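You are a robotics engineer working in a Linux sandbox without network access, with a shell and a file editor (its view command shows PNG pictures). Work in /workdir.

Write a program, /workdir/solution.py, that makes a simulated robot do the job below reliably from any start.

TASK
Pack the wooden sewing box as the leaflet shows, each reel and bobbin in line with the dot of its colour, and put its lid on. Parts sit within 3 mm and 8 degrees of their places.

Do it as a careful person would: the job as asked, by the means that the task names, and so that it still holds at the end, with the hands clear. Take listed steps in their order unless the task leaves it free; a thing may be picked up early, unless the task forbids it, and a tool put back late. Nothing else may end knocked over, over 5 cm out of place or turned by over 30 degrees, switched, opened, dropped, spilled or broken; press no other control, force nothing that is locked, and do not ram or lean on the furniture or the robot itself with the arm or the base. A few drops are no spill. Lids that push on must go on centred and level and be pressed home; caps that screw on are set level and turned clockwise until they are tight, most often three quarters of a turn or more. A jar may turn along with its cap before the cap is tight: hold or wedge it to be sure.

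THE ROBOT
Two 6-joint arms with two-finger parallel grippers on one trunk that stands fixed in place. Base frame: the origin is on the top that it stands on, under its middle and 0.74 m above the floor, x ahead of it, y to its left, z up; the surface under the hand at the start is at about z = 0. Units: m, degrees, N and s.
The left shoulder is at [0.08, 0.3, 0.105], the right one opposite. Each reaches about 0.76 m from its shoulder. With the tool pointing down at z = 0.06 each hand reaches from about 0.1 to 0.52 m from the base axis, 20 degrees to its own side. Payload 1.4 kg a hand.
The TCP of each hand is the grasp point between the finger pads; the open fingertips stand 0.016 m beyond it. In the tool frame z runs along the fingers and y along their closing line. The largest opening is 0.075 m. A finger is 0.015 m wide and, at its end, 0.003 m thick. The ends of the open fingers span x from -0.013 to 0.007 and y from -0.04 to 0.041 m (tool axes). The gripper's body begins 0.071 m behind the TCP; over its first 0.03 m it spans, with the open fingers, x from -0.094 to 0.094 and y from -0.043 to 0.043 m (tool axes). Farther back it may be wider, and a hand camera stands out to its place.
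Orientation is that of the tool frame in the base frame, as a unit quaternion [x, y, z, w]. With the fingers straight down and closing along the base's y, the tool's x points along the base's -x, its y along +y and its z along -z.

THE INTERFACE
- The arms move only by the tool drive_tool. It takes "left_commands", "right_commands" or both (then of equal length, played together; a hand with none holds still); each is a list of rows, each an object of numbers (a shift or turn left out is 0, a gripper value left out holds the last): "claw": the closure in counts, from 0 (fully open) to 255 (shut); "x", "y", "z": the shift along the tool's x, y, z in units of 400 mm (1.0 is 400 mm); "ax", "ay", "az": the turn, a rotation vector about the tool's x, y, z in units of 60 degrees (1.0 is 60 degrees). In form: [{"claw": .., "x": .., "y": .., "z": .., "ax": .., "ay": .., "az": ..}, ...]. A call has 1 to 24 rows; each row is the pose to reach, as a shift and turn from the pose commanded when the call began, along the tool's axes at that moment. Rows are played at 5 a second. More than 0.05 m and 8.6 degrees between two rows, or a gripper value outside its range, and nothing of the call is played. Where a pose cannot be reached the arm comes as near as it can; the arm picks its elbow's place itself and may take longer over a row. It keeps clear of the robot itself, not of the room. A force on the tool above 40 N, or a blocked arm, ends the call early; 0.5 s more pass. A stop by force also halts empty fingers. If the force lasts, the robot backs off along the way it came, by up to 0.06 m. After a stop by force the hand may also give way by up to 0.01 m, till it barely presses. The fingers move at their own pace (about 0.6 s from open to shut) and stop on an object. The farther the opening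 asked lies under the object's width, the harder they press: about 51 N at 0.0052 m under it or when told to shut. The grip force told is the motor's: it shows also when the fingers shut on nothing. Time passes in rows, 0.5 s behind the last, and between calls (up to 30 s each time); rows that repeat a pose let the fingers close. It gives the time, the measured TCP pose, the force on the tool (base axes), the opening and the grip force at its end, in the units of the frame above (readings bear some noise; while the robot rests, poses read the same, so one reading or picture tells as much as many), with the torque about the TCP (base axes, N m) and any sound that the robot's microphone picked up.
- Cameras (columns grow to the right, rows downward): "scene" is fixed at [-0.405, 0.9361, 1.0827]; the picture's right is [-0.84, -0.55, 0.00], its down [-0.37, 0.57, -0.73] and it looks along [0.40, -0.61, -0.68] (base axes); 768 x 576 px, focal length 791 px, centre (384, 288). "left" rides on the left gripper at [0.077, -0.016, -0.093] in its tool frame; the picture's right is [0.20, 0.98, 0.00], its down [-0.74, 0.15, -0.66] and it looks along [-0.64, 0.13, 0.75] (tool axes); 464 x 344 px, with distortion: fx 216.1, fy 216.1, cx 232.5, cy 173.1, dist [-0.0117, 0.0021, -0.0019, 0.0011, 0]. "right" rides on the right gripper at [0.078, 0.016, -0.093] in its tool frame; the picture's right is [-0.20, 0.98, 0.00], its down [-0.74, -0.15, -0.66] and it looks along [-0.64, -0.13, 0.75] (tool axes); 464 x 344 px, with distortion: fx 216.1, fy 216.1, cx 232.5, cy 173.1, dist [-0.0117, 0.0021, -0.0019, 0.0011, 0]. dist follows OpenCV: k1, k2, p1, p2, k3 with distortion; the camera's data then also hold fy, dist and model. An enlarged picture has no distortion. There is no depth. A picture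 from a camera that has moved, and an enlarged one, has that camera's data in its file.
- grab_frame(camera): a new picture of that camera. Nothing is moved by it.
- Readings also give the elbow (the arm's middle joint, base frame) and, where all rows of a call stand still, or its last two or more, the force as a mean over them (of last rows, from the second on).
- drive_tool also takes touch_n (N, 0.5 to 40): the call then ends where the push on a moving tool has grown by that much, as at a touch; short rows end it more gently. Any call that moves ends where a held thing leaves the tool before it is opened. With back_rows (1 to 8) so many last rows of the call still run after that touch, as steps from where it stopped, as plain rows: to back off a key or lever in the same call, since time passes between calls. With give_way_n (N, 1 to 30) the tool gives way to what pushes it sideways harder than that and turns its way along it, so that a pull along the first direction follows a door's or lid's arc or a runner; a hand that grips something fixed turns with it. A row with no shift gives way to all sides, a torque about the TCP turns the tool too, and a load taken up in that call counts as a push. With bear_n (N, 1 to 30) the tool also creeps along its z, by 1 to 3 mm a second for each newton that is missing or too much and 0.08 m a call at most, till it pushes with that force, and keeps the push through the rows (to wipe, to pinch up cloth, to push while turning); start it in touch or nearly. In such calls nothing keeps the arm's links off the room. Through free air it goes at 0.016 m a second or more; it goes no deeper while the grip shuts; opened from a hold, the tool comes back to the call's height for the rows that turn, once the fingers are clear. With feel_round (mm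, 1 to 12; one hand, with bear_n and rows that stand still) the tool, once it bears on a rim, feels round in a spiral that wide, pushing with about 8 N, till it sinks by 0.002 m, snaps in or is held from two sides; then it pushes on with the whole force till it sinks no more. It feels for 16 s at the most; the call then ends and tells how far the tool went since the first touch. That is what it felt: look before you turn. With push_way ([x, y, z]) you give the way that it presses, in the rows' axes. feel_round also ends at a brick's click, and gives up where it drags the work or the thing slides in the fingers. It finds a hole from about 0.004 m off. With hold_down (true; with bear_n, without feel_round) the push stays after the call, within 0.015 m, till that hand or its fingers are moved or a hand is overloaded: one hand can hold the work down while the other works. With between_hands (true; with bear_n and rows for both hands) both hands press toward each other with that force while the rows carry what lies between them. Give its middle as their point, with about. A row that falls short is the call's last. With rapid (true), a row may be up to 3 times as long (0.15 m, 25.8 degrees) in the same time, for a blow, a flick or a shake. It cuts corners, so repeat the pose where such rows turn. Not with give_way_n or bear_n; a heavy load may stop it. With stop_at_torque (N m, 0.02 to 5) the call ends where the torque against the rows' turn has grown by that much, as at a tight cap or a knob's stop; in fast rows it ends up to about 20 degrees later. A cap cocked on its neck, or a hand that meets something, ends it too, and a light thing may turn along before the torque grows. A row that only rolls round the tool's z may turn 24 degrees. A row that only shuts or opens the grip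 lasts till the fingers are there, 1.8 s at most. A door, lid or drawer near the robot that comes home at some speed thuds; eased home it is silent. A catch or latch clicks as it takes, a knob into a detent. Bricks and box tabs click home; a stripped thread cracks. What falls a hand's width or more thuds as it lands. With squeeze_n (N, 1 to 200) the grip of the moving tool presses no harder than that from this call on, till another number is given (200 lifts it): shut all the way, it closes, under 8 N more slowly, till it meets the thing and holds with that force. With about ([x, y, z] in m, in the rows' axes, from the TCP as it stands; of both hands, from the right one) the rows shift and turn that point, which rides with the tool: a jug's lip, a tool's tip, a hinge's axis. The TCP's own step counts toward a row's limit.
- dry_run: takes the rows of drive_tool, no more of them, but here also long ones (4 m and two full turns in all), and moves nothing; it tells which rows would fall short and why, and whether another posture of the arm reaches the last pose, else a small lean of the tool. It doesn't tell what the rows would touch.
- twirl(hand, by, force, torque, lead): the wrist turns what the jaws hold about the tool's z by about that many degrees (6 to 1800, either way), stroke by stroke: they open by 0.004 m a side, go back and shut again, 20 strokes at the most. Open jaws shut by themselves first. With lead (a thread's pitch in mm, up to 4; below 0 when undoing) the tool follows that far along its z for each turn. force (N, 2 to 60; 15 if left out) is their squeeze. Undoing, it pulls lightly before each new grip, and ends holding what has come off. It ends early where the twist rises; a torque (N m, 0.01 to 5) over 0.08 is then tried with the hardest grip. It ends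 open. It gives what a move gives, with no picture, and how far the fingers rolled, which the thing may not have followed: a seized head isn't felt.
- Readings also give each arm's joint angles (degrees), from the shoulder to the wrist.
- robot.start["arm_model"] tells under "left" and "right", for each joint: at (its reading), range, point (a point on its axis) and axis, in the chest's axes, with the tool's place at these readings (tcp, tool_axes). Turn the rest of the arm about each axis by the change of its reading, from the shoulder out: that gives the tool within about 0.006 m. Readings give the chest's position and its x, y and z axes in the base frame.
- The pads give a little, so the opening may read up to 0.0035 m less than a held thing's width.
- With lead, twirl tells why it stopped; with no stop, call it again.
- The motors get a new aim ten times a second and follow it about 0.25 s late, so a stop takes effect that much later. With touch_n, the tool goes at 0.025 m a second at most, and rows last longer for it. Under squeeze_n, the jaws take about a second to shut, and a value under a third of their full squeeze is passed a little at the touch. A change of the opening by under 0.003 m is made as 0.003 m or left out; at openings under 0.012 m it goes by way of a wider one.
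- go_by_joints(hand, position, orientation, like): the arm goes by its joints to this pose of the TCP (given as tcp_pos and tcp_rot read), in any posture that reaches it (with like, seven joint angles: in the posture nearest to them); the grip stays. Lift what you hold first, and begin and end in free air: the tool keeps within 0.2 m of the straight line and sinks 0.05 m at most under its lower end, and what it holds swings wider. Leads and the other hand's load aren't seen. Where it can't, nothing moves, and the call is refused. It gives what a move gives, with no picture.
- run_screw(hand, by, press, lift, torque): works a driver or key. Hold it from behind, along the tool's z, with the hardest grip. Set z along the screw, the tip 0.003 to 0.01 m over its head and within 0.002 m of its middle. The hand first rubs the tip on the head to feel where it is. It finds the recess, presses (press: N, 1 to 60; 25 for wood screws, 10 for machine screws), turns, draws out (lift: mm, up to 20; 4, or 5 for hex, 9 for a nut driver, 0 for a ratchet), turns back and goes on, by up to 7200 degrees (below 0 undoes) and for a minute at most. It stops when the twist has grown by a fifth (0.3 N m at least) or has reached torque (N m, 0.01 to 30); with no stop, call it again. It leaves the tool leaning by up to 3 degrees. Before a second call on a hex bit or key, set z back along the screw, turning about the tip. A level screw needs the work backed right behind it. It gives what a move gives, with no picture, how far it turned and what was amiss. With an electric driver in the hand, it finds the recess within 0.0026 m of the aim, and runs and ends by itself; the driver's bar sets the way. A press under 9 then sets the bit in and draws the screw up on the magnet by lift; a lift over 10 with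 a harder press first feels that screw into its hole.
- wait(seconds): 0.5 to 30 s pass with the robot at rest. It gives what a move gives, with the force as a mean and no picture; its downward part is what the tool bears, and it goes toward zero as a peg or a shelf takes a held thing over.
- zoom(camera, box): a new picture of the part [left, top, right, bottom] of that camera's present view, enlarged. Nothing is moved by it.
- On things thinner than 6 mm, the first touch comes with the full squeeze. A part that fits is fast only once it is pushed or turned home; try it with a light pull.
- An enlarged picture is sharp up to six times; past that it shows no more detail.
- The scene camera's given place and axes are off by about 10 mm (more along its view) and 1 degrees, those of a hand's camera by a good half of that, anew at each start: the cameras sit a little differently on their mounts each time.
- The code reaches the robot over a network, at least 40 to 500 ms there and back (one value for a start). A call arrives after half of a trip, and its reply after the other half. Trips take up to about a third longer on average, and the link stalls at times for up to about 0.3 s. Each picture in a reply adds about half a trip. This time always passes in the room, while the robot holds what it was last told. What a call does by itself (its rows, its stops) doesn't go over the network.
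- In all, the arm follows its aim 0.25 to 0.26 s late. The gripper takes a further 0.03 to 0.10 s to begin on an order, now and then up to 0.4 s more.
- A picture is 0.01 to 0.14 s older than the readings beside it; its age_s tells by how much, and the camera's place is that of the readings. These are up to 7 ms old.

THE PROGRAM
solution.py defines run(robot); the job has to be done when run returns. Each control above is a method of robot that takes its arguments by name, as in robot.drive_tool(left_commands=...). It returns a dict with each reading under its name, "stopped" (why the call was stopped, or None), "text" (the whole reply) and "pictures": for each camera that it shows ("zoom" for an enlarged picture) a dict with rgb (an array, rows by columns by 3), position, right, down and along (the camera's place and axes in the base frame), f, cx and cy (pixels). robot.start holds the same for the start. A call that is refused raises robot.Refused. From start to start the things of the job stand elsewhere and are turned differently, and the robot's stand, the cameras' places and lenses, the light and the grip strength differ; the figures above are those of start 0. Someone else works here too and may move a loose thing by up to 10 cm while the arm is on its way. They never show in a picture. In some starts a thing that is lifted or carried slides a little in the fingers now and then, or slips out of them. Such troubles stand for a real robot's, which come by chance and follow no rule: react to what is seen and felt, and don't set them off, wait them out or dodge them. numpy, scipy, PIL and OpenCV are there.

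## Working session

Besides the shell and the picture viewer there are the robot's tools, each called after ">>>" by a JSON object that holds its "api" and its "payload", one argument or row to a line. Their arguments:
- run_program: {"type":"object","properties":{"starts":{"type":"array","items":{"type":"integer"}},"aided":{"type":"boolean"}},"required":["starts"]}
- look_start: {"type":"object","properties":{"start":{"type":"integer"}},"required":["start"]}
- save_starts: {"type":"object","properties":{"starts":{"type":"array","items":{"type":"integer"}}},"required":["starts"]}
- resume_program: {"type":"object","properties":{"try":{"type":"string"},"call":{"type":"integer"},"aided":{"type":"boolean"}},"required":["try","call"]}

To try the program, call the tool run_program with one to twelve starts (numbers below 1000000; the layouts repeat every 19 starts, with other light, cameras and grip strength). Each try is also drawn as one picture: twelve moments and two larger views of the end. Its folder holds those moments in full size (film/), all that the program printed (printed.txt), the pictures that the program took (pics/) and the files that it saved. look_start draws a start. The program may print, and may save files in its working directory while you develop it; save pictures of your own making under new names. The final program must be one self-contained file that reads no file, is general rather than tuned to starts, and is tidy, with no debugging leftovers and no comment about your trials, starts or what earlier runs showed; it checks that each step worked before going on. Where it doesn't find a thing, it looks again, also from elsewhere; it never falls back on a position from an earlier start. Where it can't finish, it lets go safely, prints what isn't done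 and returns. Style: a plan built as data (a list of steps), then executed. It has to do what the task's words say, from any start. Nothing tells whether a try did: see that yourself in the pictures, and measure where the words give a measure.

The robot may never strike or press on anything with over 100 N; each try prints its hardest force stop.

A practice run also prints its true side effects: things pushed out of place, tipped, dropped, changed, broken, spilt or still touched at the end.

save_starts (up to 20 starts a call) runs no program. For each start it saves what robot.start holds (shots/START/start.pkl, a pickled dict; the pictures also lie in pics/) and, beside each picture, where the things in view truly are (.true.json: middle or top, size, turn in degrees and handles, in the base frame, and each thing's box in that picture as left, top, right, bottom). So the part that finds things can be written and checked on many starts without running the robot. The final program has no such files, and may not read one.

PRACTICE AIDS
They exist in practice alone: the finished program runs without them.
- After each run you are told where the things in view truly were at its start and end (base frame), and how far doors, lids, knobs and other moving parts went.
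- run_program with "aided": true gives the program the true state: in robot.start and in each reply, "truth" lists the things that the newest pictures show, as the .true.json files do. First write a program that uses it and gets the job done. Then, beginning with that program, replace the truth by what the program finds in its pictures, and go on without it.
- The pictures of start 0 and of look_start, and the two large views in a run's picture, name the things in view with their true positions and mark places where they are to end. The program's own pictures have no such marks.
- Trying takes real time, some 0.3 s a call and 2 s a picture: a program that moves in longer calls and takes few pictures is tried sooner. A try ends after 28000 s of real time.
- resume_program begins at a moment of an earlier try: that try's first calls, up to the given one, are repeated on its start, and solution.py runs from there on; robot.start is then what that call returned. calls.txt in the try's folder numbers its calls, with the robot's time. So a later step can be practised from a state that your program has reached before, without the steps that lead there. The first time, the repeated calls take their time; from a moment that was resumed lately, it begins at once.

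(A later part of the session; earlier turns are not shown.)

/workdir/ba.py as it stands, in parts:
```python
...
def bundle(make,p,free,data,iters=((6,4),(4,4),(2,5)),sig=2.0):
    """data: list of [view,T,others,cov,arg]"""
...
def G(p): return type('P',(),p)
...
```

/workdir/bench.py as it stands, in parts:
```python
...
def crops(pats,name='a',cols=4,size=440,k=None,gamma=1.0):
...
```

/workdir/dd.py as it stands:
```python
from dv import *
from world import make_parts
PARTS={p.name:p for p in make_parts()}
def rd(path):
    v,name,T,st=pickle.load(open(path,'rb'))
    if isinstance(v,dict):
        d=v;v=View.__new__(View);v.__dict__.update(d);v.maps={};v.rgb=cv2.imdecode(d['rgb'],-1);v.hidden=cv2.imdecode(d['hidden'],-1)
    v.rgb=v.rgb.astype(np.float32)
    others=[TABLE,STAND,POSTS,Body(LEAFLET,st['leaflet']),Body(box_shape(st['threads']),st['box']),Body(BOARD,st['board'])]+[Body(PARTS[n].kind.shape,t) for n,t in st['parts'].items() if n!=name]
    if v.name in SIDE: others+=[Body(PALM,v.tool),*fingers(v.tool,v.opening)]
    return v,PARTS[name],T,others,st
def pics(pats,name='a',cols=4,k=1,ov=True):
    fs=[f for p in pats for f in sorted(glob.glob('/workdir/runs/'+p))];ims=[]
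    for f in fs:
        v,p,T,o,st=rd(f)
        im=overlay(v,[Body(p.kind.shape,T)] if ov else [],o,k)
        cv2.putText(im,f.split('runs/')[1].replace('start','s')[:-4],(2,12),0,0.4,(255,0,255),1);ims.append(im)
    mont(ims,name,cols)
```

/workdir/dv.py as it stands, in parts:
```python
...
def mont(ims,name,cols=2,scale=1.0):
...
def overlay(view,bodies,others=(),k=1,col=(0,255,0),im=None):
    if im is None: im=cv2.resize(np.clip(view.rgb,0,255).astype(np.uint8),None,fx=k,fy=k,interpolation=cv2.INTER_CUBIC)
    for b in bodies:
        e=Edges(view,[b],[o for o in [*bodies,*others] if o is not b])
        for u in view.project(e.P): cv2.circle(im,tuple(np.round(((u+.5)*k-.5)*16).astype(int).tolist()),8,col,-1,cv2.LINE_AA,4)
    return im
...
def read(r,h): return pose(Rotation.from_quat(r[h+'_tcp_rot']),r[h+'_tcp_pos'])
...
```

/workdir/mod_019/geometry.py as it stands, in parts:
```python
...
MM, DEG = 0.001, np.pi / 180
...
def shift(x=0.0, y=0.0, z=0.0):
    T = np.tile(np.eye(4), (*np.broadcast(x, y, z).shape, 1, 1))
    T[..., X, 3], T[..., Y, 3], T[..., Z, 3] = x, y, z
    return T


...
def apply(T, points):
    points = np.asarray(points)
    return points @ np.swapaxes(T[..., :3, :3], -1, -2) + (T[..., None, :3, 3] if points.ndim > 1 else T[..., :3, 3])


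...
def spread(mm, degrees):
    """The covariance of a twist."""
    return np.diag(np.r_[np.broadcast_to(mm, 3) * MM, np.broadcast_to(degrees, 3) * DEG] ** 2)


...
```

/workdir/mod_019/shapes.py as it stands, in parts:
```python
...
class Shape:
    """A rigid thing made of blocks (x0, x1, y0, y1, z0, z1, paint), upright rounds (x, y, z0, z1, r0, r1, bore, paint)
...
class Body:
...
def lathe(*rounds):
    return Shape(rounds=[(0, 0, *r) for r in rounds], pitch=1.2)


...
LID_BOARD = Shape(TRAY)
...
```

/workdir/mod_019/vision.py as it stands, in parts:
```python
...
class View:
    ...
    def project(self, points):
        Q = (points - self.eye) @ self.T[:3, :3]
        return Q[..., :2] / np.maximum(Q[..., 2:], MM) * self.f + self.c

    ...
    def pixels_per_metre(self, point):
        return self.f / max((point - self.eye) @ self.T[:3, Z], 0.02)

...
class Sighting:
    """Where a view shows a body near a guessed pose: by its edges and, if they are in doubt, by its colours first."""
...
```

View /workdir/v/a.png

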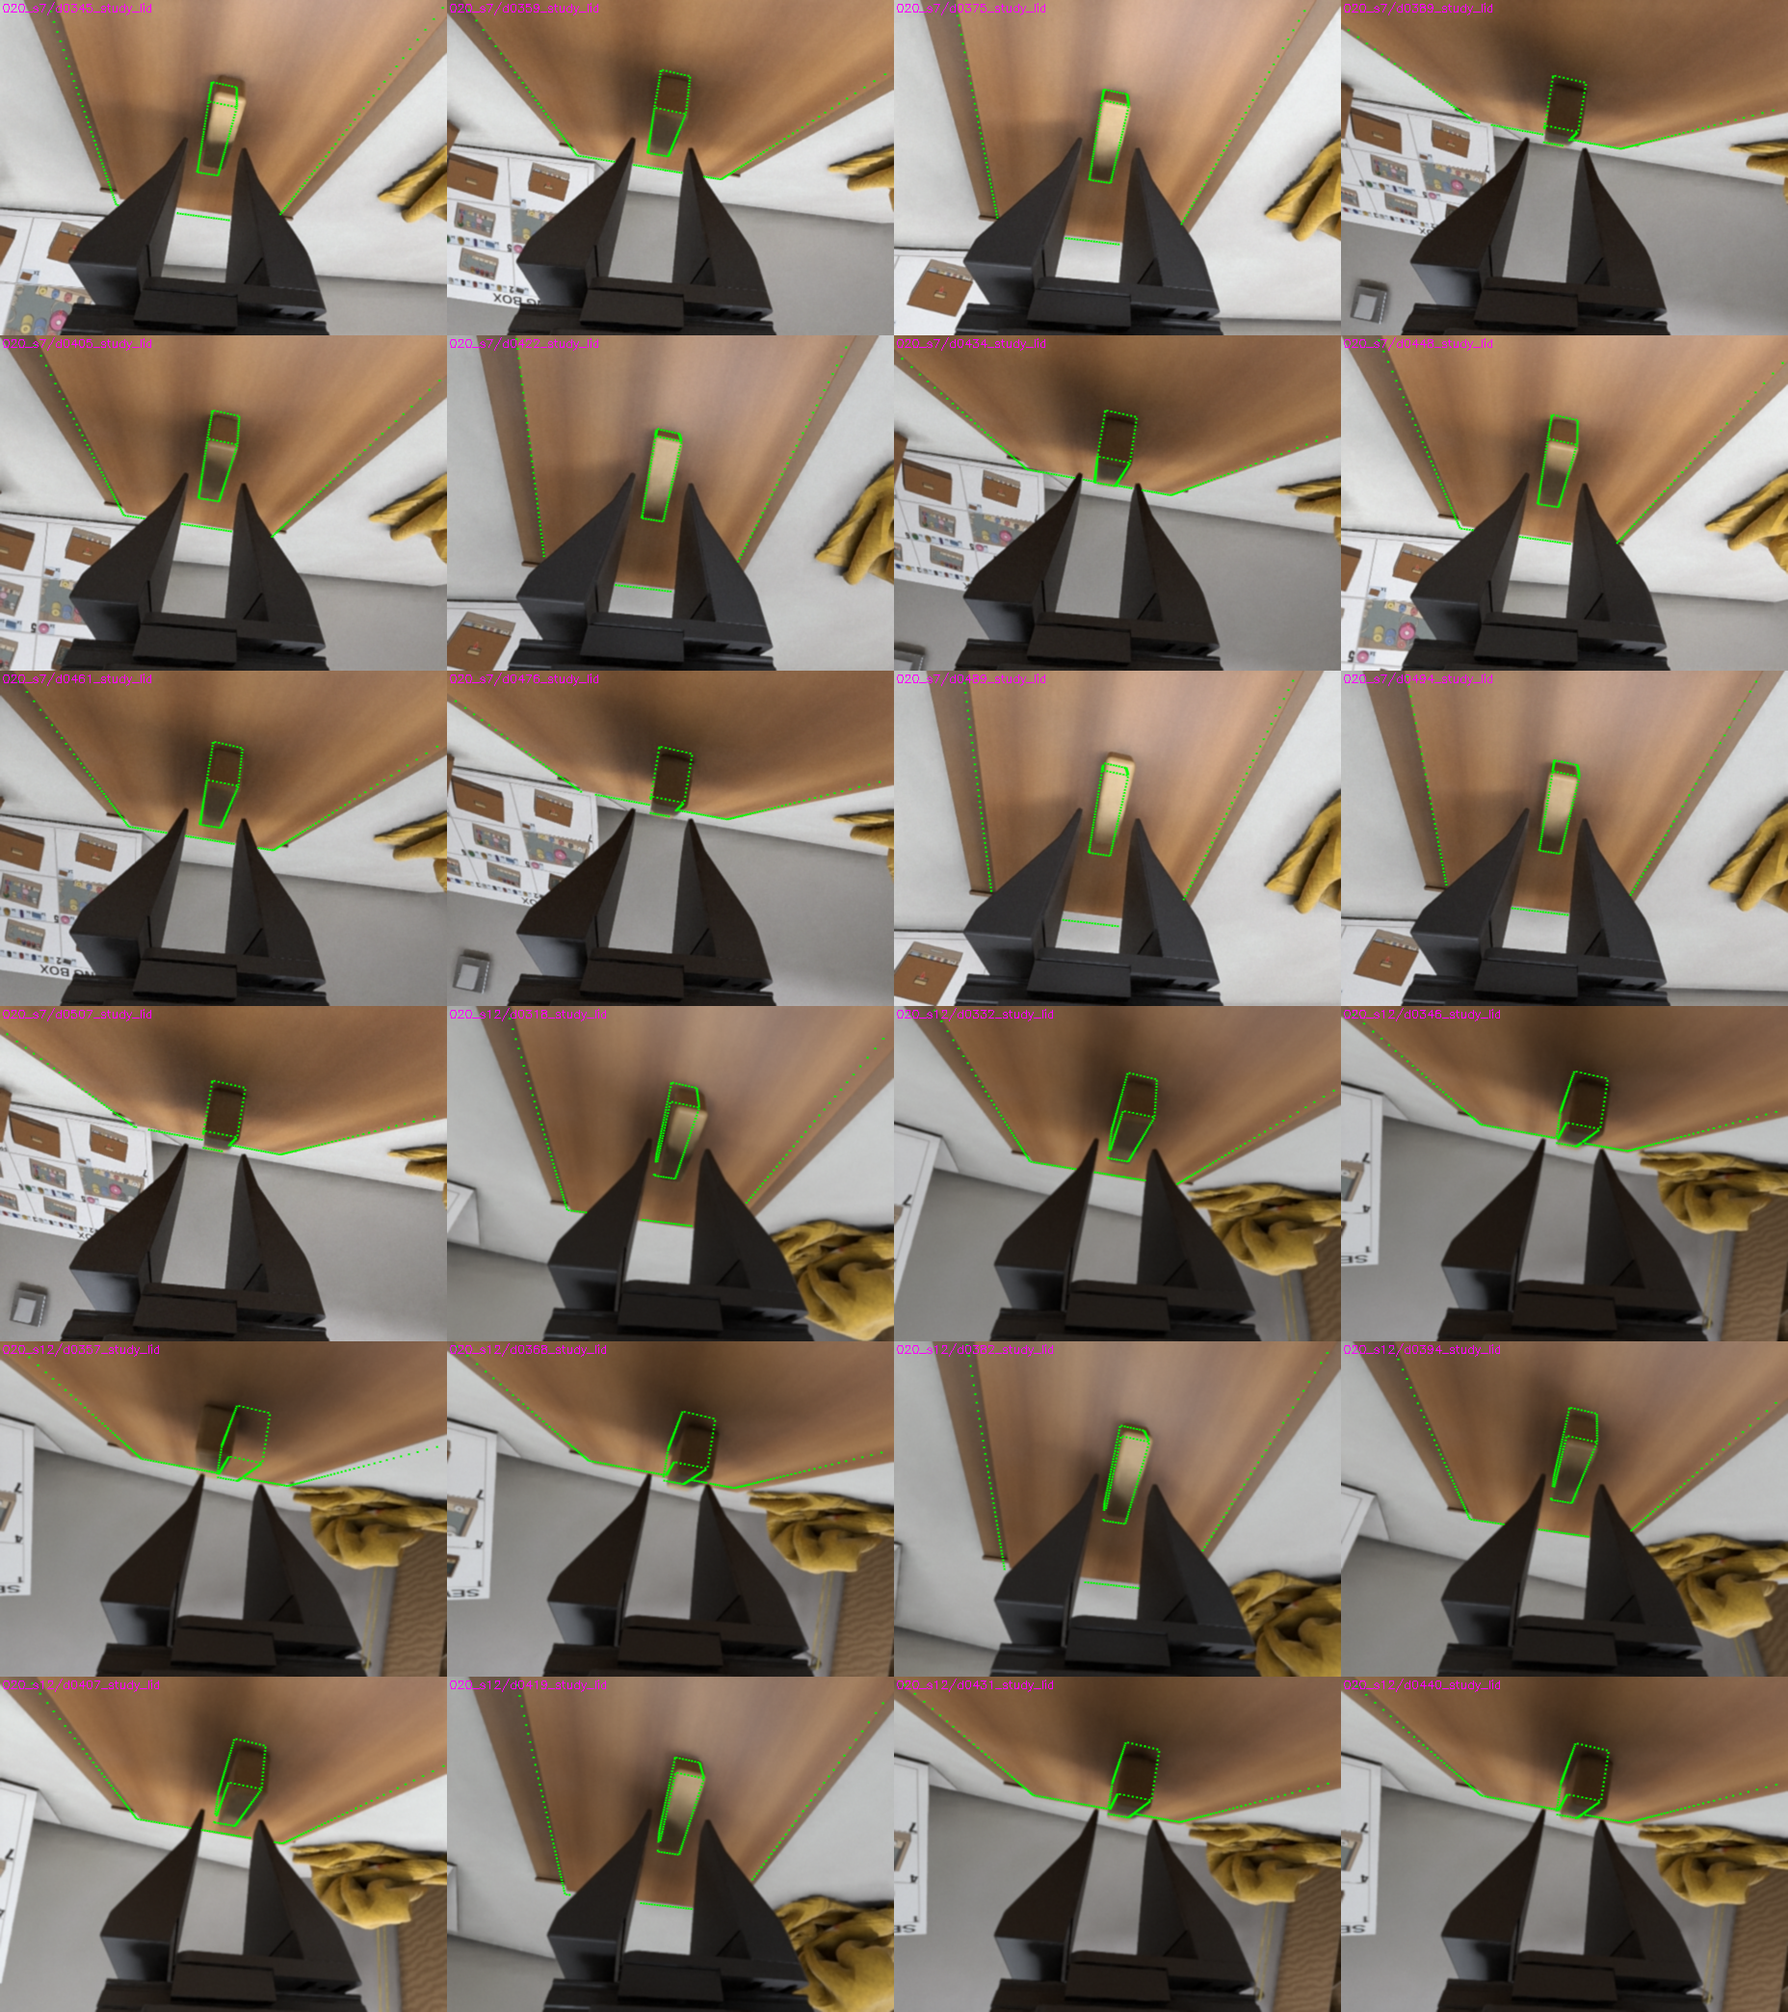

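```bash
cd /workdir; sed -n 1,60p ba.py | cut -c1-220; cat bench.py | cut -c1-220; grep -n "def " dv.py; grep -n LID_BOARD mod/*.py
```

```text
from closeup import *
def bundle(make,p,free,data,iters=((6,4),(4,4),(2,5)),sig=2.0):
    """data: list of [view,T,others,cov,arg]"""
    p=dict(p);p0=dict(p)
    for reach,n in iters:
      for it in range(n):
        H=np.eye(len(free))/sig**2;g=-np.array([p[k]-p0[k] for k in free])/sig**2;keep=[];sc=[];cache={}
        for D in data:
            v,T,others,cov,arg=D
            if arg not in cache:
                S=make(p,arg);Sd=[]
                for k in free:
                    for eps in (0.01,-0.01):
                        s=make({**p,k:p[k]+eps},arg)
                        if len(s.points)==len(S.points) and len(s.flanks)==len(S.flanks) and np.abs(s.points-S.points).max()<1e-4: break
                    else: s=S
                    Sd.append((s,eps))
                cache[arg]=S,Sd
            S,Sd=cache[arg];b=Body(S,T);e=Edges(v,[b],others,most=1500)
            if len(e.P)<15: continue
            miss,w=e.offsets(v,e.P,reach);w=w/(1+(miss/(0.35*reach))**2)**2/0.6**2
            piv=b.centre;J=e.jacobian(v,e.P,piv);eye=apply(inv(T),v.eye)
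            K=np.array([((apply(T,s.edges(eye)[0][e.index])-e.P)*J[:,:3]).sum(1)/eps for s,eps in Sd]).T.reshape(len(J),-1)
            A=np.linalg.inv(J.T@(J*w[:,None])+np.linalg.inv(cov));B=J.T@(K*w[:,None]);a=J.T@(w*miss)
            H+=K.T@(K*w[:,None])-B.T@A@B;g+=K.T@(w*miss)-B.T@A@a;keep.append((D,A,B,a,piv));sc.append(np.mean((np.abs(miss)<1)&(w>.1)))
        d=np.linalg.solve(H,g)*1.2
        for k,x in zip(free,d): p[k]+=x
        for D,A,B,a,piv in keep: D[1]=twist(A@(a-B@d),piv)@D[1]
    sd=np.sqrt(np.diag(np.linalg.inv(H)))
    print('score',np.round(np.mean(sc),2),len(sc),', '.join(f'{k}={p[k]:.2f}'+(f'(±{s:.2f})' if s>0.1 else '') for k,s in zip(free,sd)))
    return p
def G(p): return type('P',(),p)
def reel(p,t):
    g=G(p);return lathe((0,g.ch,g.R-g.c,g.R,g.b,'beech'),(g.ch,g.f,g.R,g.R,g.b,'beech'),(g.f,g.H-g.f,g.r,g.r,g.b,t),(g.H-g.f,g.H-g.ch,g.R,g.R,g.b,'beech'),(g.H-g.ch,g.H,g.R,g.R-g.c,g.b,'beech'),(g.H,g.H+.1,g.lo,g.lo,g.li
def bobbin(p,t):
    g=G(p);return lathe((0,g.f,g.R,g.R,g.b,t),(g.f,g.H-g.f,g.r,g.r,g.b,t),(g.H-g.f,g.H,g.R,g.R,g.b,t))
def tape(p,t):
    g=G(p);return lathe((0,g.ch,g.R-g.c,g.R,0,t),(g.ch,g.H-g.ch,g.R,g.R,0,t),(g.H-g.ch,g.H,g.R,g.R-g.c,0,t),(g.H,g.H+.1,g.d,g.d,0,'white'))
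def cushion(p,t):
    g=G(p);D=[(g.h+(g.H-g.h)*np.sin(a),g.r*np.cos(a)) for a in np.linspace(0,88,9)*DEG]
    return lathe((0,g.c,g.R-g.c,g.R,0,'beech'),(g.c,g.h,g.R,g.R,0,'beech'),*((z0,z1,r0,r1,0,t) for (z0,r0),(z1,r1) in zip(D,D[1:])))
def tube(p,t):
    g=G(p);return lathe((0,g.ch,g.R-g.c,g.R,0,t),(g.ch,g.a,g.R,g.R,0,t),(g.a,g.b,g.R,g.R,0,'steel'),(g.b,g.H-g.ch,g.R,g.R,0,t),(g.H-g.ch,g.H,g.R,g.R-g.c,0,t))
def thimble(p,t):
    g=G(p);return lathe((0,g.z1,g.R,g.R,6.5,t),(g.z1,g.z2,g.R,g.r2,6.5,t),(g.z2,g.z3,g.r2,g.r3,6.5,t),(g.z3,g.z4,g.r3,g.r4,0,t),(g.z4,g.H,g.r4,.1,0,'gold'))
def chalk(p,t):
    g=G(p);return Shape([(-g.a,g.a,-g.b,g.b,0,g.H,t)],pitch=1.0)
M=dict(reel=(reel,dict(ch=1,c=1,R=15,f=3.3,r=14.1,H=44,b=4,lo=12.4,li=4.7)),bobbin=(bobbin,dict(f=1.2,R=10.2,r=9.2,H=12,b=3)),tape=(tape,dict(ch=1.5,c=1.6,R=24,H=18,d=7.2)),
 cushion=(cushion,dict(c=1,R=20,h=20,H=39,r=19.3)),tube=(tube,dict(ch=1,c=1,R=8,a=24,b=28,H=52)),thimble=(thimble,dict(R=9,z1=1.5,z2=4,r2=8.2,z3=16,r3=7.4,z4=21,r4=6,H=22)),chalk=(chalk,dict(a=19.8,b=3.8,H=39.8)))
if __name__=='__main__':
    P={p.name:p for p in make_parts()};ims=[]
    for kind in sys.argv[1:]:
        make,p=M[kind];data=[]
        for s,n,t,v,o in items(kind):
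            c=P[n].kind.colour;T,sc=place(make(p,c),t,v,o,c)
            data.append([v,T,o,spread((2,2,.001),(.001,.001,2)) if t['tilt']==0 else spread((2,2,.001),2),c])
        p=bundle(make,p,list(p),data)
        ims+=[crop(v,Body(make(p,c),T),o,300) for v,T,o,_,c in data[::max(1,len(data)//3)][:3]]
    mont(ims,'a',5)
from dd import *
import re,collections,multiprocessing as mp
def tcov(c,T):
    R=block_diag(T[:3,:3],T[:3,:3]);return R@c@R.T
def one(f):
    v,p,T,o,st=rd(f);tag=f.split('/')[-1].split('_')[1];t=time.time()
    if tag=='load':
        fs=[g for g in sorted(glob.glob(f.rsplit('/',1)[0]+'/d0*.pkl')) if '_wide_' not in g];g=fs[fs.index(f)-1]
        if '_load_' in g:
            v1,_,T1,_=pickle.load(open(g,'rb'));T=v.tool@inv(v1.tool)@T1
    cov=dict(load=tcov(spread((2.5,.5,2.5),(1.5,PITCH,1.5)),v.tool),study=spread((4,4,1.5),(4,4,4)),seat=spread((1,1,2.5),(4,4,1)))[tag]
    s=Sighting(v,Body(p.kind.shape,T),o,p.kind.colour,cov)
    return f,tag,p.name,s.T,T,v.tool,s.score,s.match,s.seen,time.time()-t,s.cov
PITCH=4
def bench(pat='runs/017_start*/d0*.pkl',tags=('load','study','seat'),verbose=False):
    fs=[f for f in sorted(glob.glob(pat)) if f.split('/')[-1].split('_')[1] in tags and not re.search(r'017.*(seat_(chalk|divider)|[23]/d...._seat_needle|5/d...._seat_black_bob|2/d...._seat_pinc)',f)]
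    with mp.Pool(2) as pool: R=pool.map(one,fs)
    stat=collections.defaultdict(lambda:collections.defaultdict(list));prev=None
    for f,tag,name,T,T0,tool,sc,ma,seen,dt,cov in R:
        k=name.split()[-1];c=PARTS[name].kind.shape.centre;S=stat[k]
        S['sc_'+tag].append(sc);S['dt'].append(dt)
        tilt=np.arccos(min(abs(T[2,2]),1))/DEG;tilt=min(tilt,90-tilt)
        if tag=='load':
            G=inv(tool)@T;S['y'].append(abs(apply(G,c)[1])/MM);S['roll'].append(abs(G[1,2])/DEG)
            if prev and prev[0]==name and prev[1]=='load':
                d=length(G[:3,3]-prev[2][:3,3])/MM;a=angle_between(G[:3,2],prev[2][:3,2])/DEG
                S['pair'].append(d);S['pairdeg'].append(a)
                if verbose: print(f[9:],(G[:3,3]-prev[2][:3,3])/MM,round(a,1),round(sc,2))
            elif prev and prev[1]=='study': S['tilt1'].append(tilt)
            prev=(name,tag,G)
        else:
            prev=(name,tag,None)
            if ma>.55: S['tilt_'+tag].append(tilt)
            if tag=='seat': S['seat'].append(length(apply(T,c)-apply(T0,c))/MM)
    keys=['sc_load','sc_study','sc_seat','y','roll','pair','pairdeg','tilt1','tilt_study','tilt_seat','seat','dt']
    print(' '*11+''.join(f'{k:>11s}' for k in keys))
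    for k,S in stat.items(): print(f'{k:11s}'+''.join(f'{np.mean(S[q]):6.2f}/{(min if q[:2]=="sc" else max)(S[q]):4.1f}' if S[q] else ' '*11 for q in keys))
    return R
def crops(pats,name='a',cols=4,size=440,k=None,gamma=1.0):
    ims=[]
    for f in [f for p in pats for f in sorted(glob.glob('/workdir/runs/'+p))]:
        v,p,T,o,st=rd(f);r=one(f);b=Body(p.kind.shape,r[3])
        kk=k or min(3,size/2.1/(b.shape.radius*v.pixels_per_metre(b.centre)))
        im=cv2.resize((255*(np.clip(v.rgb,0,255)/255)**gamma).astype(np.uint8),None,fx=kk,fy=kk,interpolation=cv2.INTER_CUBIC)
        im=overlay(v,[b],o,kk,im=im);c=np.clip(v.project(b.centre),0,v.size)*kk;c=c.astype(int);h=size//2
        im=np.pad(im,((h,h),(h,h),(0,0)))[c[1]:c[1]+size,c[0]:c[0]+size].copy()
        cv2.putText(im,f.split('runs/')[1].replace('start','s')[:-4]+f' {r[6]:.2f}',(2,12),0,0.42,(255,0,255),1);ims.append(im)
    mont(ims,name,cols)
if __name__=='__main__': bench(*sys.argv[1:2])
5:def mont(ims,name,cols=2,scale=1.0):
14:def overlay(view,bodies,others=(),k=1,col=(0,255,0),im=None):
20:def load(path):
22:def truth(s):
26:def start(s): return pickle.load(open(f'/workdir/shots/{s}/start.pkl','rb'))
27:def read(r,h): return pose(Rotation.from_quat(r[h+'_tcp_rot']),r[h+'_tcp_pos'])
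28:def xyw(T): return np.r_[T[:2,3]*1000,np.degrees(np.arctan2(T[1,0],T[0,0]))].round(1)
29:def offline(s,run=None):
38:def true_parts(s):
50:def show(run,pats,name='a',cols=2,scale=1.0):
mod/shapes.py:181:LID_BOARD = Shape(TRAY)
```

```bash
cd /workdir; export OMP_NUM_THREADS=1; cat > balid.py <<'E'
from bench import *
from ba import bundle,G
def lid(p,t):
    g=G(p);return Shape([(-129,129,-86,86,0,6,'beech'),(-138,138,-95,95,6,g.t,'lid'),(-g.a,g.a,-g.b,g.b,g.t,g.H,'beech')])
p=dict(t=12,a=30,b=9,H=36);data=[]
for f in sorted(glob.glob('runs/0*/d*study_lid.pkl')):
    v,P,T,o,st=rd(f);o=o+[Body(LID_BOARD,shift(z=-6*MM)@T)]
    s=Sighting(v,Body(lid(p,0),T),o,'lid',spread((4,4,2),(1,1,2)))
    s=Sighting(v,Body(lid(p,0),s.T),o,'lid',spread((2,2,2),(1,1,1)))
    print(f[5:22],round(s.score,2),(s.T-T)[:3,3]/MM,end='; ')
    if s.score>.6: data.append([v,s.T,o,spread(2,1),'x'])
p=bundle(lid,p,['a','b','H'],data,iters=((4,3),(3,3),(2,3)),sig=2)
ims=[]
for v,T,o,_,_ in [data[i] for i in (0,2,-3)]:
    b=Body(lid(p,0),T);c=v.project(apply(T,np.array([0,0,.03])))*3;im=overlay(v,[b],o,3);c=c.astype(int);ims.append(np.pad(im,((200,200),(200,200),(0,0)))[c[1]:c[1]+400,c[0]:c[0]+400])
mont(ims,'a',3)
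E
python balid.py
```

```text
018_start3/d0260_ 0.55 [-2.3  2.   6.4]; 020_start12/d0318 0.66 [-2.9  3.9  3.9]; 020_start12/d0332 0.62 [-0.1  2.1  1.6]; 020_start12/d0346 0.71 [2.7 4.1 1.5]; 020_start12/d0357 0.33 [-1.1  1.6 -2.2]; 020_start12/d0368 0.73 [3.3 6.5 3.2]; 020_start12/d0382 0.66 [-3.4  1.3 -2.7]; 020_start12/d0394 0.75 [0.8 2.1 0.2]; 020_start12/d0407 0.63 [1.5 4.6 1. ]; 020_start12/d0419 0.63 [-2.   0.  -1.5]; 020_start12/d0431 0.67 [3.9 2.9 2.4]; 020_start12/d0440 0.65 [2.6 5.9 1.7]; 020_start7/d0345_ 0.75 [-6.1  4.8 -1. ]; 020_start7/d0359_ 0.69 [-0.5  1.5  0.7]; 020_start7/d0375_ 0.77 [-1.3  1.4 -0.1]; 020_start7/d0389_ 0.78 [6.4 1.1 1.3]; 020_start7/d0405_ 0.79 [ 1.5  0.3 -1.6]; 020_start7/d0422_ 0.76 [-1.2  0.3 -0. ]; 020_start7/d0434_ 0.67 [ 4.1  1.1 -0. ]; 020_start7/d0448_ 0.79 [ 1.6  0.7 -1.6]; 020_start7/d0461_ 0.71 [0.7 1.4 0.4]; 020_start7/d0476_ 0.76 [-6.5  0.8  2.2]; 020_start7/d0489_ 0.74 [-8.3  3.5 -1.6]; 020_start7/d0494_ 0.75 [ 0.1 -0.5 -0.7]; 020_start7/d0507_ 0.76 [4.9 0.9 1.3]; score 0.79 23 a=29.57, b=8.58, H=36.23
```

View /workdir/v/a.png

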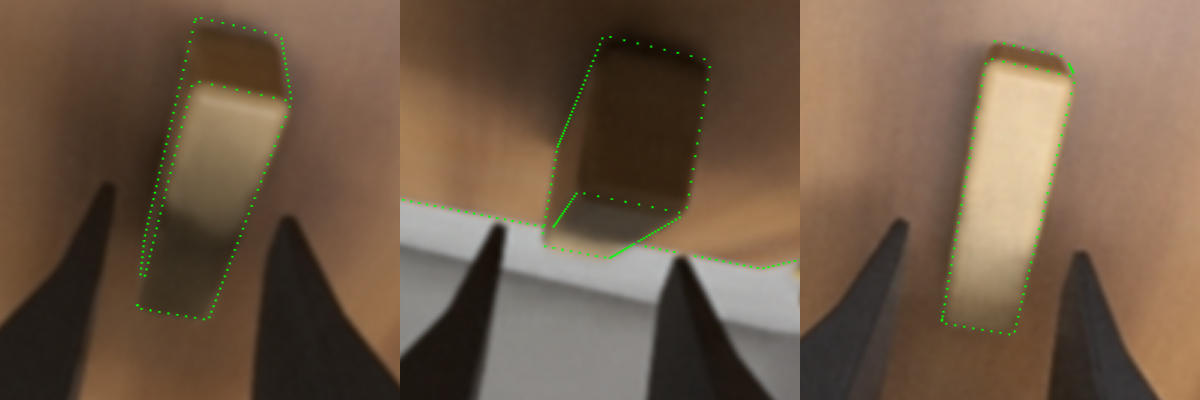

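```bash
cd /workdir; export OMP_NUM_THREADS=1; ls runs/0{17,18,19,20}*/d*pincushion.pkl | wc -l; python - <<'E'
from bench import *
fs=sorted(glob.glob('runs/020*/d*pincushion.pkl'));print([f[9:-15] for f in fs])
crops([f[5:] for f in fs if '_all_' not in f][::3][:8],'a',4,size=360,gamma=0.8)
E
```

```text
97
['start0/d0253_study', 'start0/d0259_load', 'start0/d0265_load', 'start0/d0277_study', 'start0/d0282_load', 'start0/d0287_load', 'start0/d0290_load', 'start0/d0298_seat', 'start12/d0137_study', 'start12/d0151_study', 'start12/d0156_load', 'start12/d0162_load', 'start12/d0178_study', 'start12/d0183_load', 'start12/d0188_load', 'start12/d0191_load', 'start12/d0202_seat', 'start12/d0206_seat', 'start12/d0215_study', 'start12/d0220_study', 'start12/d0226_load', 'start12/d0231_load', 'start12/d0234_load', 'start12/d0245_seat', 'start12/d0249_seat', 'start12/d0301_all', 'start12/d0304_all', 'start12/d0307_all', 'start3/d0103_study', 'start3/d0109_load', 'start3/d0114_load', 'start3/d0117_load', 'start3/d0127_seat', 'start7/d0110_study', 'start7/d0193_study', 'start7/d0198_load', 'start7/d0204_load', 'start7/d0207_load', 'start7/d0216_load', 'start7/d0222_load', 'start7/d0227_load', 'start7/d0234_load', 'start7/d0241_load', 'start7/d0248_load', 'start7/d0253_load', 'start7/d0266_seat', 'start7/d0338_all']ls: cannot access 'runs/019*/d*pincushion.pkl': No such file or directory
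Traceback (most recent call last):
  File "<stdin>", line 3, in <module>
  File "/workdir/bench.py", line 42, in crops
    v,p,T,o,st=rd(f);r=one(f);b=Body(p.kind.shape,r[3])
                       ~~~^^^
  File "/workdir/bench.py", line 10, in one
    v1,_,T1,_=pickle.load(open(g,'rb'));T=v.tool@inv(v1.tool)@T1
                                                     ^^^^^^^
AttributeError: 'dict' object has no attribute 'tool'
```

View /workdir/v/a.png

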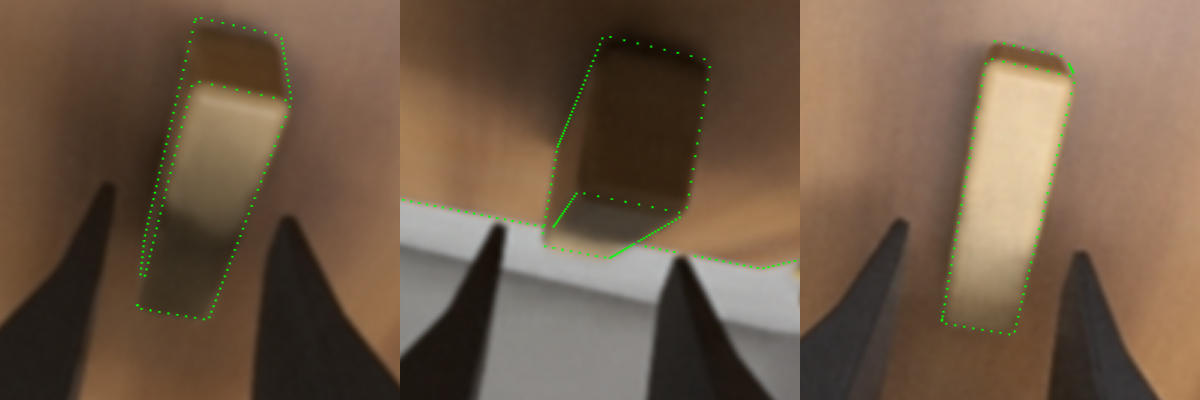

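```bash
cd /workdir; export OMP_NUM_THREADS=1; python - <<'E'
s=open('bench.py').read()
a=s.index("    if tag=='load':\n        fs=");b=s.index("    cov=dict(load")
s=s[:a]+s[b:]
open('bench.py','w').write(s)
E
python - <<'E'
from bench import *
fs=sorted(glob.glob('runs/020*/d*pincushion.pkl'))
crops([f[5:] for f in fs if '_all_' not in f][::3][:8],'a',4,size=360,gamma=0.8)
E
```

```text
(no output)
```

View /workdir/v/a.png

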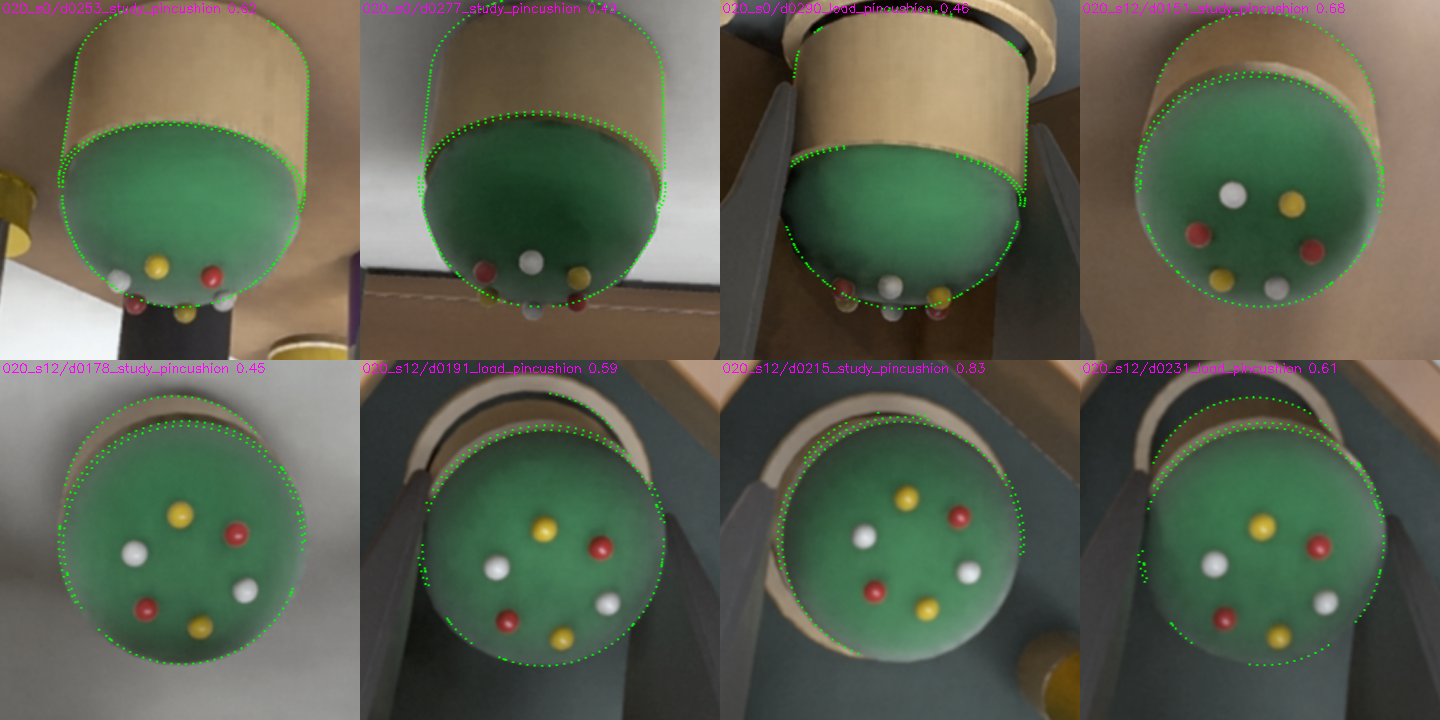

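```bash
cd /workdir; export OMP_NUM_THREADS=1; cat > bacu.py <<'E'
from bench import *
from ba import bundle,G
def cushion(p,t):
    g=G(p);a0=np.arcsin((g.h-g.zc)/(g.H-g.zc));D=[(g.zc+(g.H-g.zc)*np.sin(a),g.r*np.cos(a)) for a in np.linspace(a0,88*DEG,10)]
    return lathe((0,g.c,g.R-g.c,g.R,0,'beech'),(g.c,g.h-g.c,g.R,g.R,0,'beech'),(g.h-g.c,g.h,g.R,g.R-g.c,0,'beech'),*((z0,z1,r0,r1,0,t) for (z0,r0),(z1,r1) in zip(D,D[1:])))
p=dict(c=.6,R=20,h=22.5,zc=24,H=40.5,r=19.2);data=[]
for f in sorted(glob.glob('runs/0*/d*_pincushion.pkl')):
    tag=f.split('/')[-1].split('_')[1]
    if tag not in('study','load'): continue
    v,P,T,o,st=rd(f)
    if tag=='study' and T[2,2]>.99:
        T=shift(*T[:3,3]);cov=spread((2,2,1),.2)
    else: cov=spread(1.5,1)
    s=Sighting(v,Body(cushion(p,'green'),T),o,'green',cov)
    if s.score>.5 and s.seen>.6: data.append([v,s.T,o,spread(1.5,.02) if tag=='study' else spread(1.5,.3),'green',f])
fs=[d.pop() for d in data]
p=bundle(cushion,p,['h','zc','H','r','c'],data,iters=((4,3),(3,3),(2,3)),sig=1)
print([(f[6:18],round((d[1][2,3]-rd(f)[2][2,3])/MM,1)) for f,d in zip(fs,data) if 'study' in f])
ims=[]
for v,T,o,_,_ in data[::len(data)//4][:4]:
    b=Body(cushion(p,'green'),T);k=180/(b.shape.radius*v.pixels_per_metre(b.centre));c=v.project(b.centre)*k;im=overlay(v,[b],o,k);c=c.astype(int);ims.append(np.pad(im,((180,180),(180,180),(0,0)))[c[1]:c[1]+360,c[0]:c[0]+360])
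mont(ims,'a',4)
E
python bacu.py
```

```text
score 0.78 66 h=21.25, zc=25.26, H=39.92, r=19.25, c=0.00
[('17_start3/d0', np.float64(2.0)), ('17_start5/d0', np.float64(2.2)), ('18_start0/d0', np.float64(1.6)), ('18_start0/d0', np.float64(1.8)), ('18_start3/d0', np.float64(1.5)), ('20_start0/d0', np.float64(1.5)), ('20_start12/d', np.float64(1.6)), ('20_start12/d', np.float64(0.3)), ('20_start12/d', np.float64(3.5)), ('20_start12/d', np.float64(0.3)), ('20_start12/d', np.float64(2.1)), ('20_start3/d0', np.float64(1.7)), ('20_start7/d0', np.float64(2.1)), ('20_start7/d0', np.float64(1.4))]
```

```bash
cd /workdir; cat runs/0{17,18,20}*/dev.txt | grep -E "^ +grip" | awk '{print $3,$2}' | sort -n | awk '{a[$1]=a[$1]" "$2} END{for(k in a) print k":"a[k]}' | cut -c1-200; cat runs/020*/dev.txt | awk '/^[a-z]/{p=$1" "$2} /take/{print p, $NF}' | sed -E 's/ [0-9]+ / /' | awk '{k=$1; a[k]=a[k]" "$NF} END{for(k in a) print k":"a[k]}' | cut -c1-200; sed -n 30,75p runs/020_start7/dev.txt | cut -c1-150
```

```text
18.0: 16.2 16.2 16.3 16.3 16.4 16.6 16.7
20.0: 18.7 19.0 19.0 19.0 19.2 19.2 19.2 19.4 19.4 19.6 19.6 19.6 19.7
30.0: 28.0 28.5 28.6 28.6 28.6 28.8 28.8 28.8 28.8 28.8 28.8 28.9 29.0 29.2 29.2 29.2
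16.0: 14.9 15.0 15.0 15.0 15.2 15.2 17.7 17.7 17.7 17.7 17.7 17.7 17.7 17.7 17.7 17.7 17.7 17.8 17.8 17.8 17.8 17.8 17.8 17.8 17.8 38.4
40.0: 0.0 0.3 38.4 38.4 38.4 38.6 38.7 38.8 38.8 38.8 38.8 38.8 38.8 38.8 38.8 39.1 39.2
48.0: 44.4 45.4
5.0: 4.0 4.0 4.1 4.1 4.2 4.3 4.4
8.0: 0.0 0.0 7.1 7.1 7.1 7.1 7.2 7.2 7.2 7.2 7.2 7.3 7.3
divider: -0.6 0.5 -1.5 -1.3 -0.6
thimble: 0.0 0.5 1.0 0.3 0.0 -0.9
lid: -0.0 -0.0 -0.0 -0.0 -0.0 -0.0 -0.0 0.0 -0.0 -0.0 -0.0 -0.0 -0.0 -0.0 -0.0 -0.0 -0.0 -0.0 -0.0 -0.0
chalk: -0.9 -0.0 0.0 0.0 0.0 -0.6 -0.8 -1.5 -0.6
pincushion: 0.7 2.0 0.7 1.6 0.0 3.4 2.0 0.7 0.6 0.6
    0.86/0.71 0.86/0.71 seen 0.93 study [-0.2  0.1 -0.8] tilt 0.2 TRUE [ 0.  -0.   1.6] t0
  take right cost 4.9 room 27.3 above -1.5
  down [-0.2 -0.1  1.2] [-0.1 -0.3  0.  -0.   0.1 -0.1]
  down [-0.1 -0.2  0.3]
  grip 7.1 8.0
    0.75/0.72 0.75/0.74 seen 0.69 load [-1.  -0.3 -1.2] [-0.5 -0.1 -0.1]
  put cost 4.8 room 22.3 False [210. -40.   0.]
    0.90/0.76 0.90/0.76 seen 0.68 load [ 0.5 -0.1  0. ] [0.1 0.4 0.8]
  stop 2.8089375367491183
chalk 146 225 423
    1.00/0.92 1.00/0.95 seen 1.00 study [ 1.5 -2.4 -0.6] tilt 0.9 TRUE [0.9 1.2 0.7] t0
  take left cost 0.9 room 45.7 above -0.6
  down [1.1 0.1 0.9] [-0.3  0.2 -0.3  0.2 -0.1 -0.1]
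  grip 7.1 8.0
    0.95/0.88 0.96/0.92 seen 0.94 load [-1.   0.1 -2.3] [ 0.8 -0.5 -0.2]
  put cost 0.6 room 5.6 True [226.6 194.3   8.6]
    box 0.86 TRUE [-0.7 -0.2  0.4] t0    0.47/0.76 0.41/0.83 seen 0.89 load [-0.8  0.2  1.9] [-0.1 -0.8  0.1]
    box 0.87 TRUE [-1.2 -0.   2.9] t1    0.44/0.95 0.44/0.93 seen 0.75 load [ 0.1  0.  -1.3] [ 0.2 -1.2 -0.5]
  hover [0. 0. 0.] [ 0.   0.7 -0.3] 2.6
  hover [0. 0. 0.] [-0.7  0.4  0.1] 3.3
  hover [0. 0. 0.] [-1.4 -0.5 -0.1] 3.0
  in 8.4 lag 0.9 [-0.3 -0.7 -0.1] 9.3 [ 0.  -0.4  1.2]
  in -2.0 lag 0.4 [ 0.2 -0.5  0.1] -1.5 [ 0.4 -0.4  0.6]
    0.80/0.84 0.82/0.82 seen 0.76 seat chalk [ 0.2  0.2 -0.3] tilt 0.9 TRUE [ 0.8 -0.1 -0.5] t0
pincushion 179 274 518
  hunt pincushion [ 313.2 -280.    26.7] 0.66 0
  found pincushion [ 313.4 -280.3   26.5] [0. 0. 1.]
    0.88/0.62 0.88/0.62 seen 1.00 study [-0.1  1.   0.8] tilt 0.8 TRUE [-0.1  1.5 -1.3] t0
  take right cost 3.9 room 40.7 above 0.6
  down [0.4 0.4 0.5] [ 0.  -0.3 -0.2  0.2  0.1 -0.1]
  grip 38.8 40.0
    0.86/0.53 0.84/0.53 seen 0.99 load [-0.6  0.3 -1.8] [ 0.9 -2.1 -0.4]
  put cost 5.0 room 0.7 True [181.9  89.3   8.6]
    box 0.78 TRUE [-0.5 -0.1 -1.5] t3    0.86/0.46 0.85/0.44 seen 0.99 load [ 0.1 -0.1  0.1] [-0.5 -0.9  0.2]
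    box 0.81 TRUE [-1.   0.4 -1.8] t3    0.86/0.46 0.86/0.48 seen 1.00 load [-0.1 -0.2 -0.3] [-0.4 -0.8  0.1]
  hover [0. 0. 0.] [-0.  -1.  -0.1] 4.7
  hover [0. 0. 0.] [-1.2 -0.2 -0.1] 5.4
  hover [0. 0. 0.] [ 0.4 -0.2 -0. ] 1.7
  in 2.6 lag 1.5 [ 0.4  0.1 -0.1] 4.1 [ 1.2 -0.9  1.1]
  in -2.0 lag 5.7 [ 1.1 -0.8 -0.1] 3.7 [0.9 1.2 4.3]
  pressed 5 [-0.2 -0.3  2.8] [ 1.3 -0.3  7.5]
  after 4.4
    box 0.78 TRUE [-0.  -0.2 -1.4] t4    0.85/0.37 0.85/0.42 seen 0.95 load [-0.3 -0.1  0.3] [-0.4 -0.3  0.1]
  BLOCKED [ 0.3 -0.4 -0.5] rest 5.7
  hover [0.  0.5 0. ] [-1.   0.5 -0.1] 4.4
  hover [0.  0.5 0. ] [ 0.  -0.1  0.1] 0.9
```

```bash
cd /workdir; export OMP_NUM_THREADS=1; python - <<'E'
s=open('bacu.py').read()
s=s.replace("p=dict(c=.6,R=20,h=22.5,zc=24,H=40.5,r=19.2)","p=dict(c=.3,R=20.2,h=21.6,zc=25.5,H=40.4,r=19.5)")
s=s.replace("cov=spread((2,2,1),.2)","cov=spread((2,2,.1),.1)").replace("spread(1.5,.02) if","spread((1.5,1.5,.01),.02) if").replace("['h','zc','H','r','c']","['h','zc','H','r','R']")
s=s.replace("if tag not in('study','load'): continue","if tag not in('study','load') or '/017' in f: continue")
open('bacu.py','w').write(s)
E
python bacu.py | cut -c1-300
```

```text
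score 0.7 60 h=21.60(±1.00), zc=25.79, H=40.62, r=19.49, R=20.24
[('18_start0/d0', np.float64(0.1)), ('18_start3/d0', np.float64(0.1)), ('20_start0/d0', np.float64(0.1)), ('20_start12/d', np.float64(0.1)), ('20_start12/d', np.float64(-0.0)), ('20_start12/d', np.float64(0.0)), ('20_start12/d', np.float64(-0.0)), ('20_start3/d0', np.float64(0.1)), ('20_start7/d0', 
```

View /workdir/v/a.png

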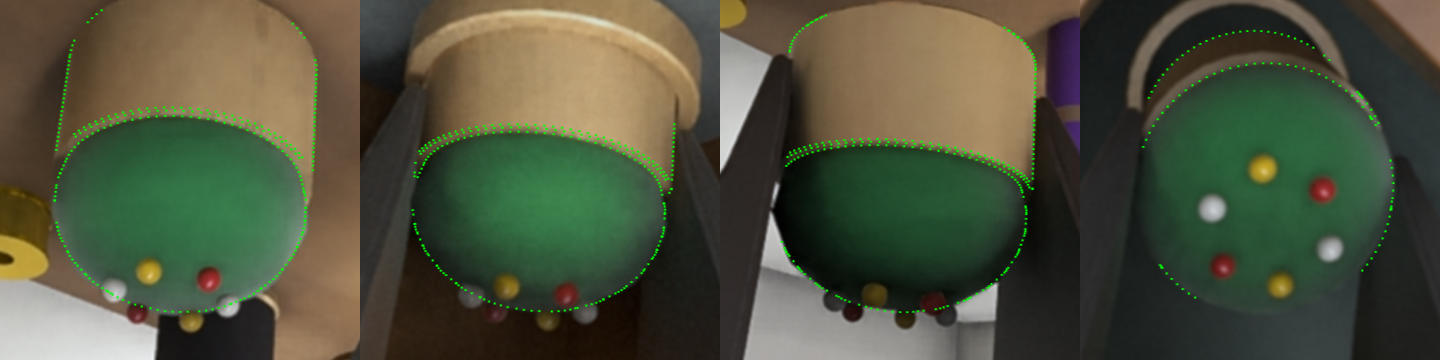

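```bash
cd /workdir; grep -n -E "TROUBLE|landmark|REFOUND" runs/020_start3/dev.txt | head -24 | cut -c1-100; ls runs/020_start3/ | grep -E "nobox" | head -3; ls runs/020_start3/pics | tail -4; ls runs/020_start3/state*
```

```text
62:TROUBLE the thimble is not seen where it was 156
63:  landmark box 0.89
64:  landmark board 0.89
130:TROUBLE the left hand does not come free 267
133:  landmark box 0.23
134:  REFOUND [-10.4   0.9   0. ]
135:  landmark board 0.89
204:TROUBLE the left hand does not come free 356
207:  landmark box 0.18
209:  REFOUND [-9.2  3.8  0. ]
210:  landmark board 0.87
303:TROUBLE the divider does not go in 477
305:  landmark box 0.88
306:  landmark board 0.87
319:TROUBLE the divider is caught on the rim 511
321:  landmark box 0.88
322:  landmark board 0.87
326:TROUBLE the box is not seen where it was 521
328:  landmark box 0.88
329:  landmark board 0.87
333:TROUBLE the box is not seen where it was 531
335:  landmark box 0.87
336:  landmark board 0.86
340:TROUBLE the box is not seen where it was 541
d0521_nobox_divider.pkl
d0531_nobox_divider.pkl
d0541_nobox_divider.pkl
636_zoom.json
636_zoom.png
641_zoom.json
641_zoom.png
runs/020_start3/state127.pkl
runs/020_start3/state146.pkl
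runs/020_start3/state201.pkl
runs/020_start3/state494.pkl
runs/020_start3/state51.pkl
runs/020_start3/state96.pkl
```

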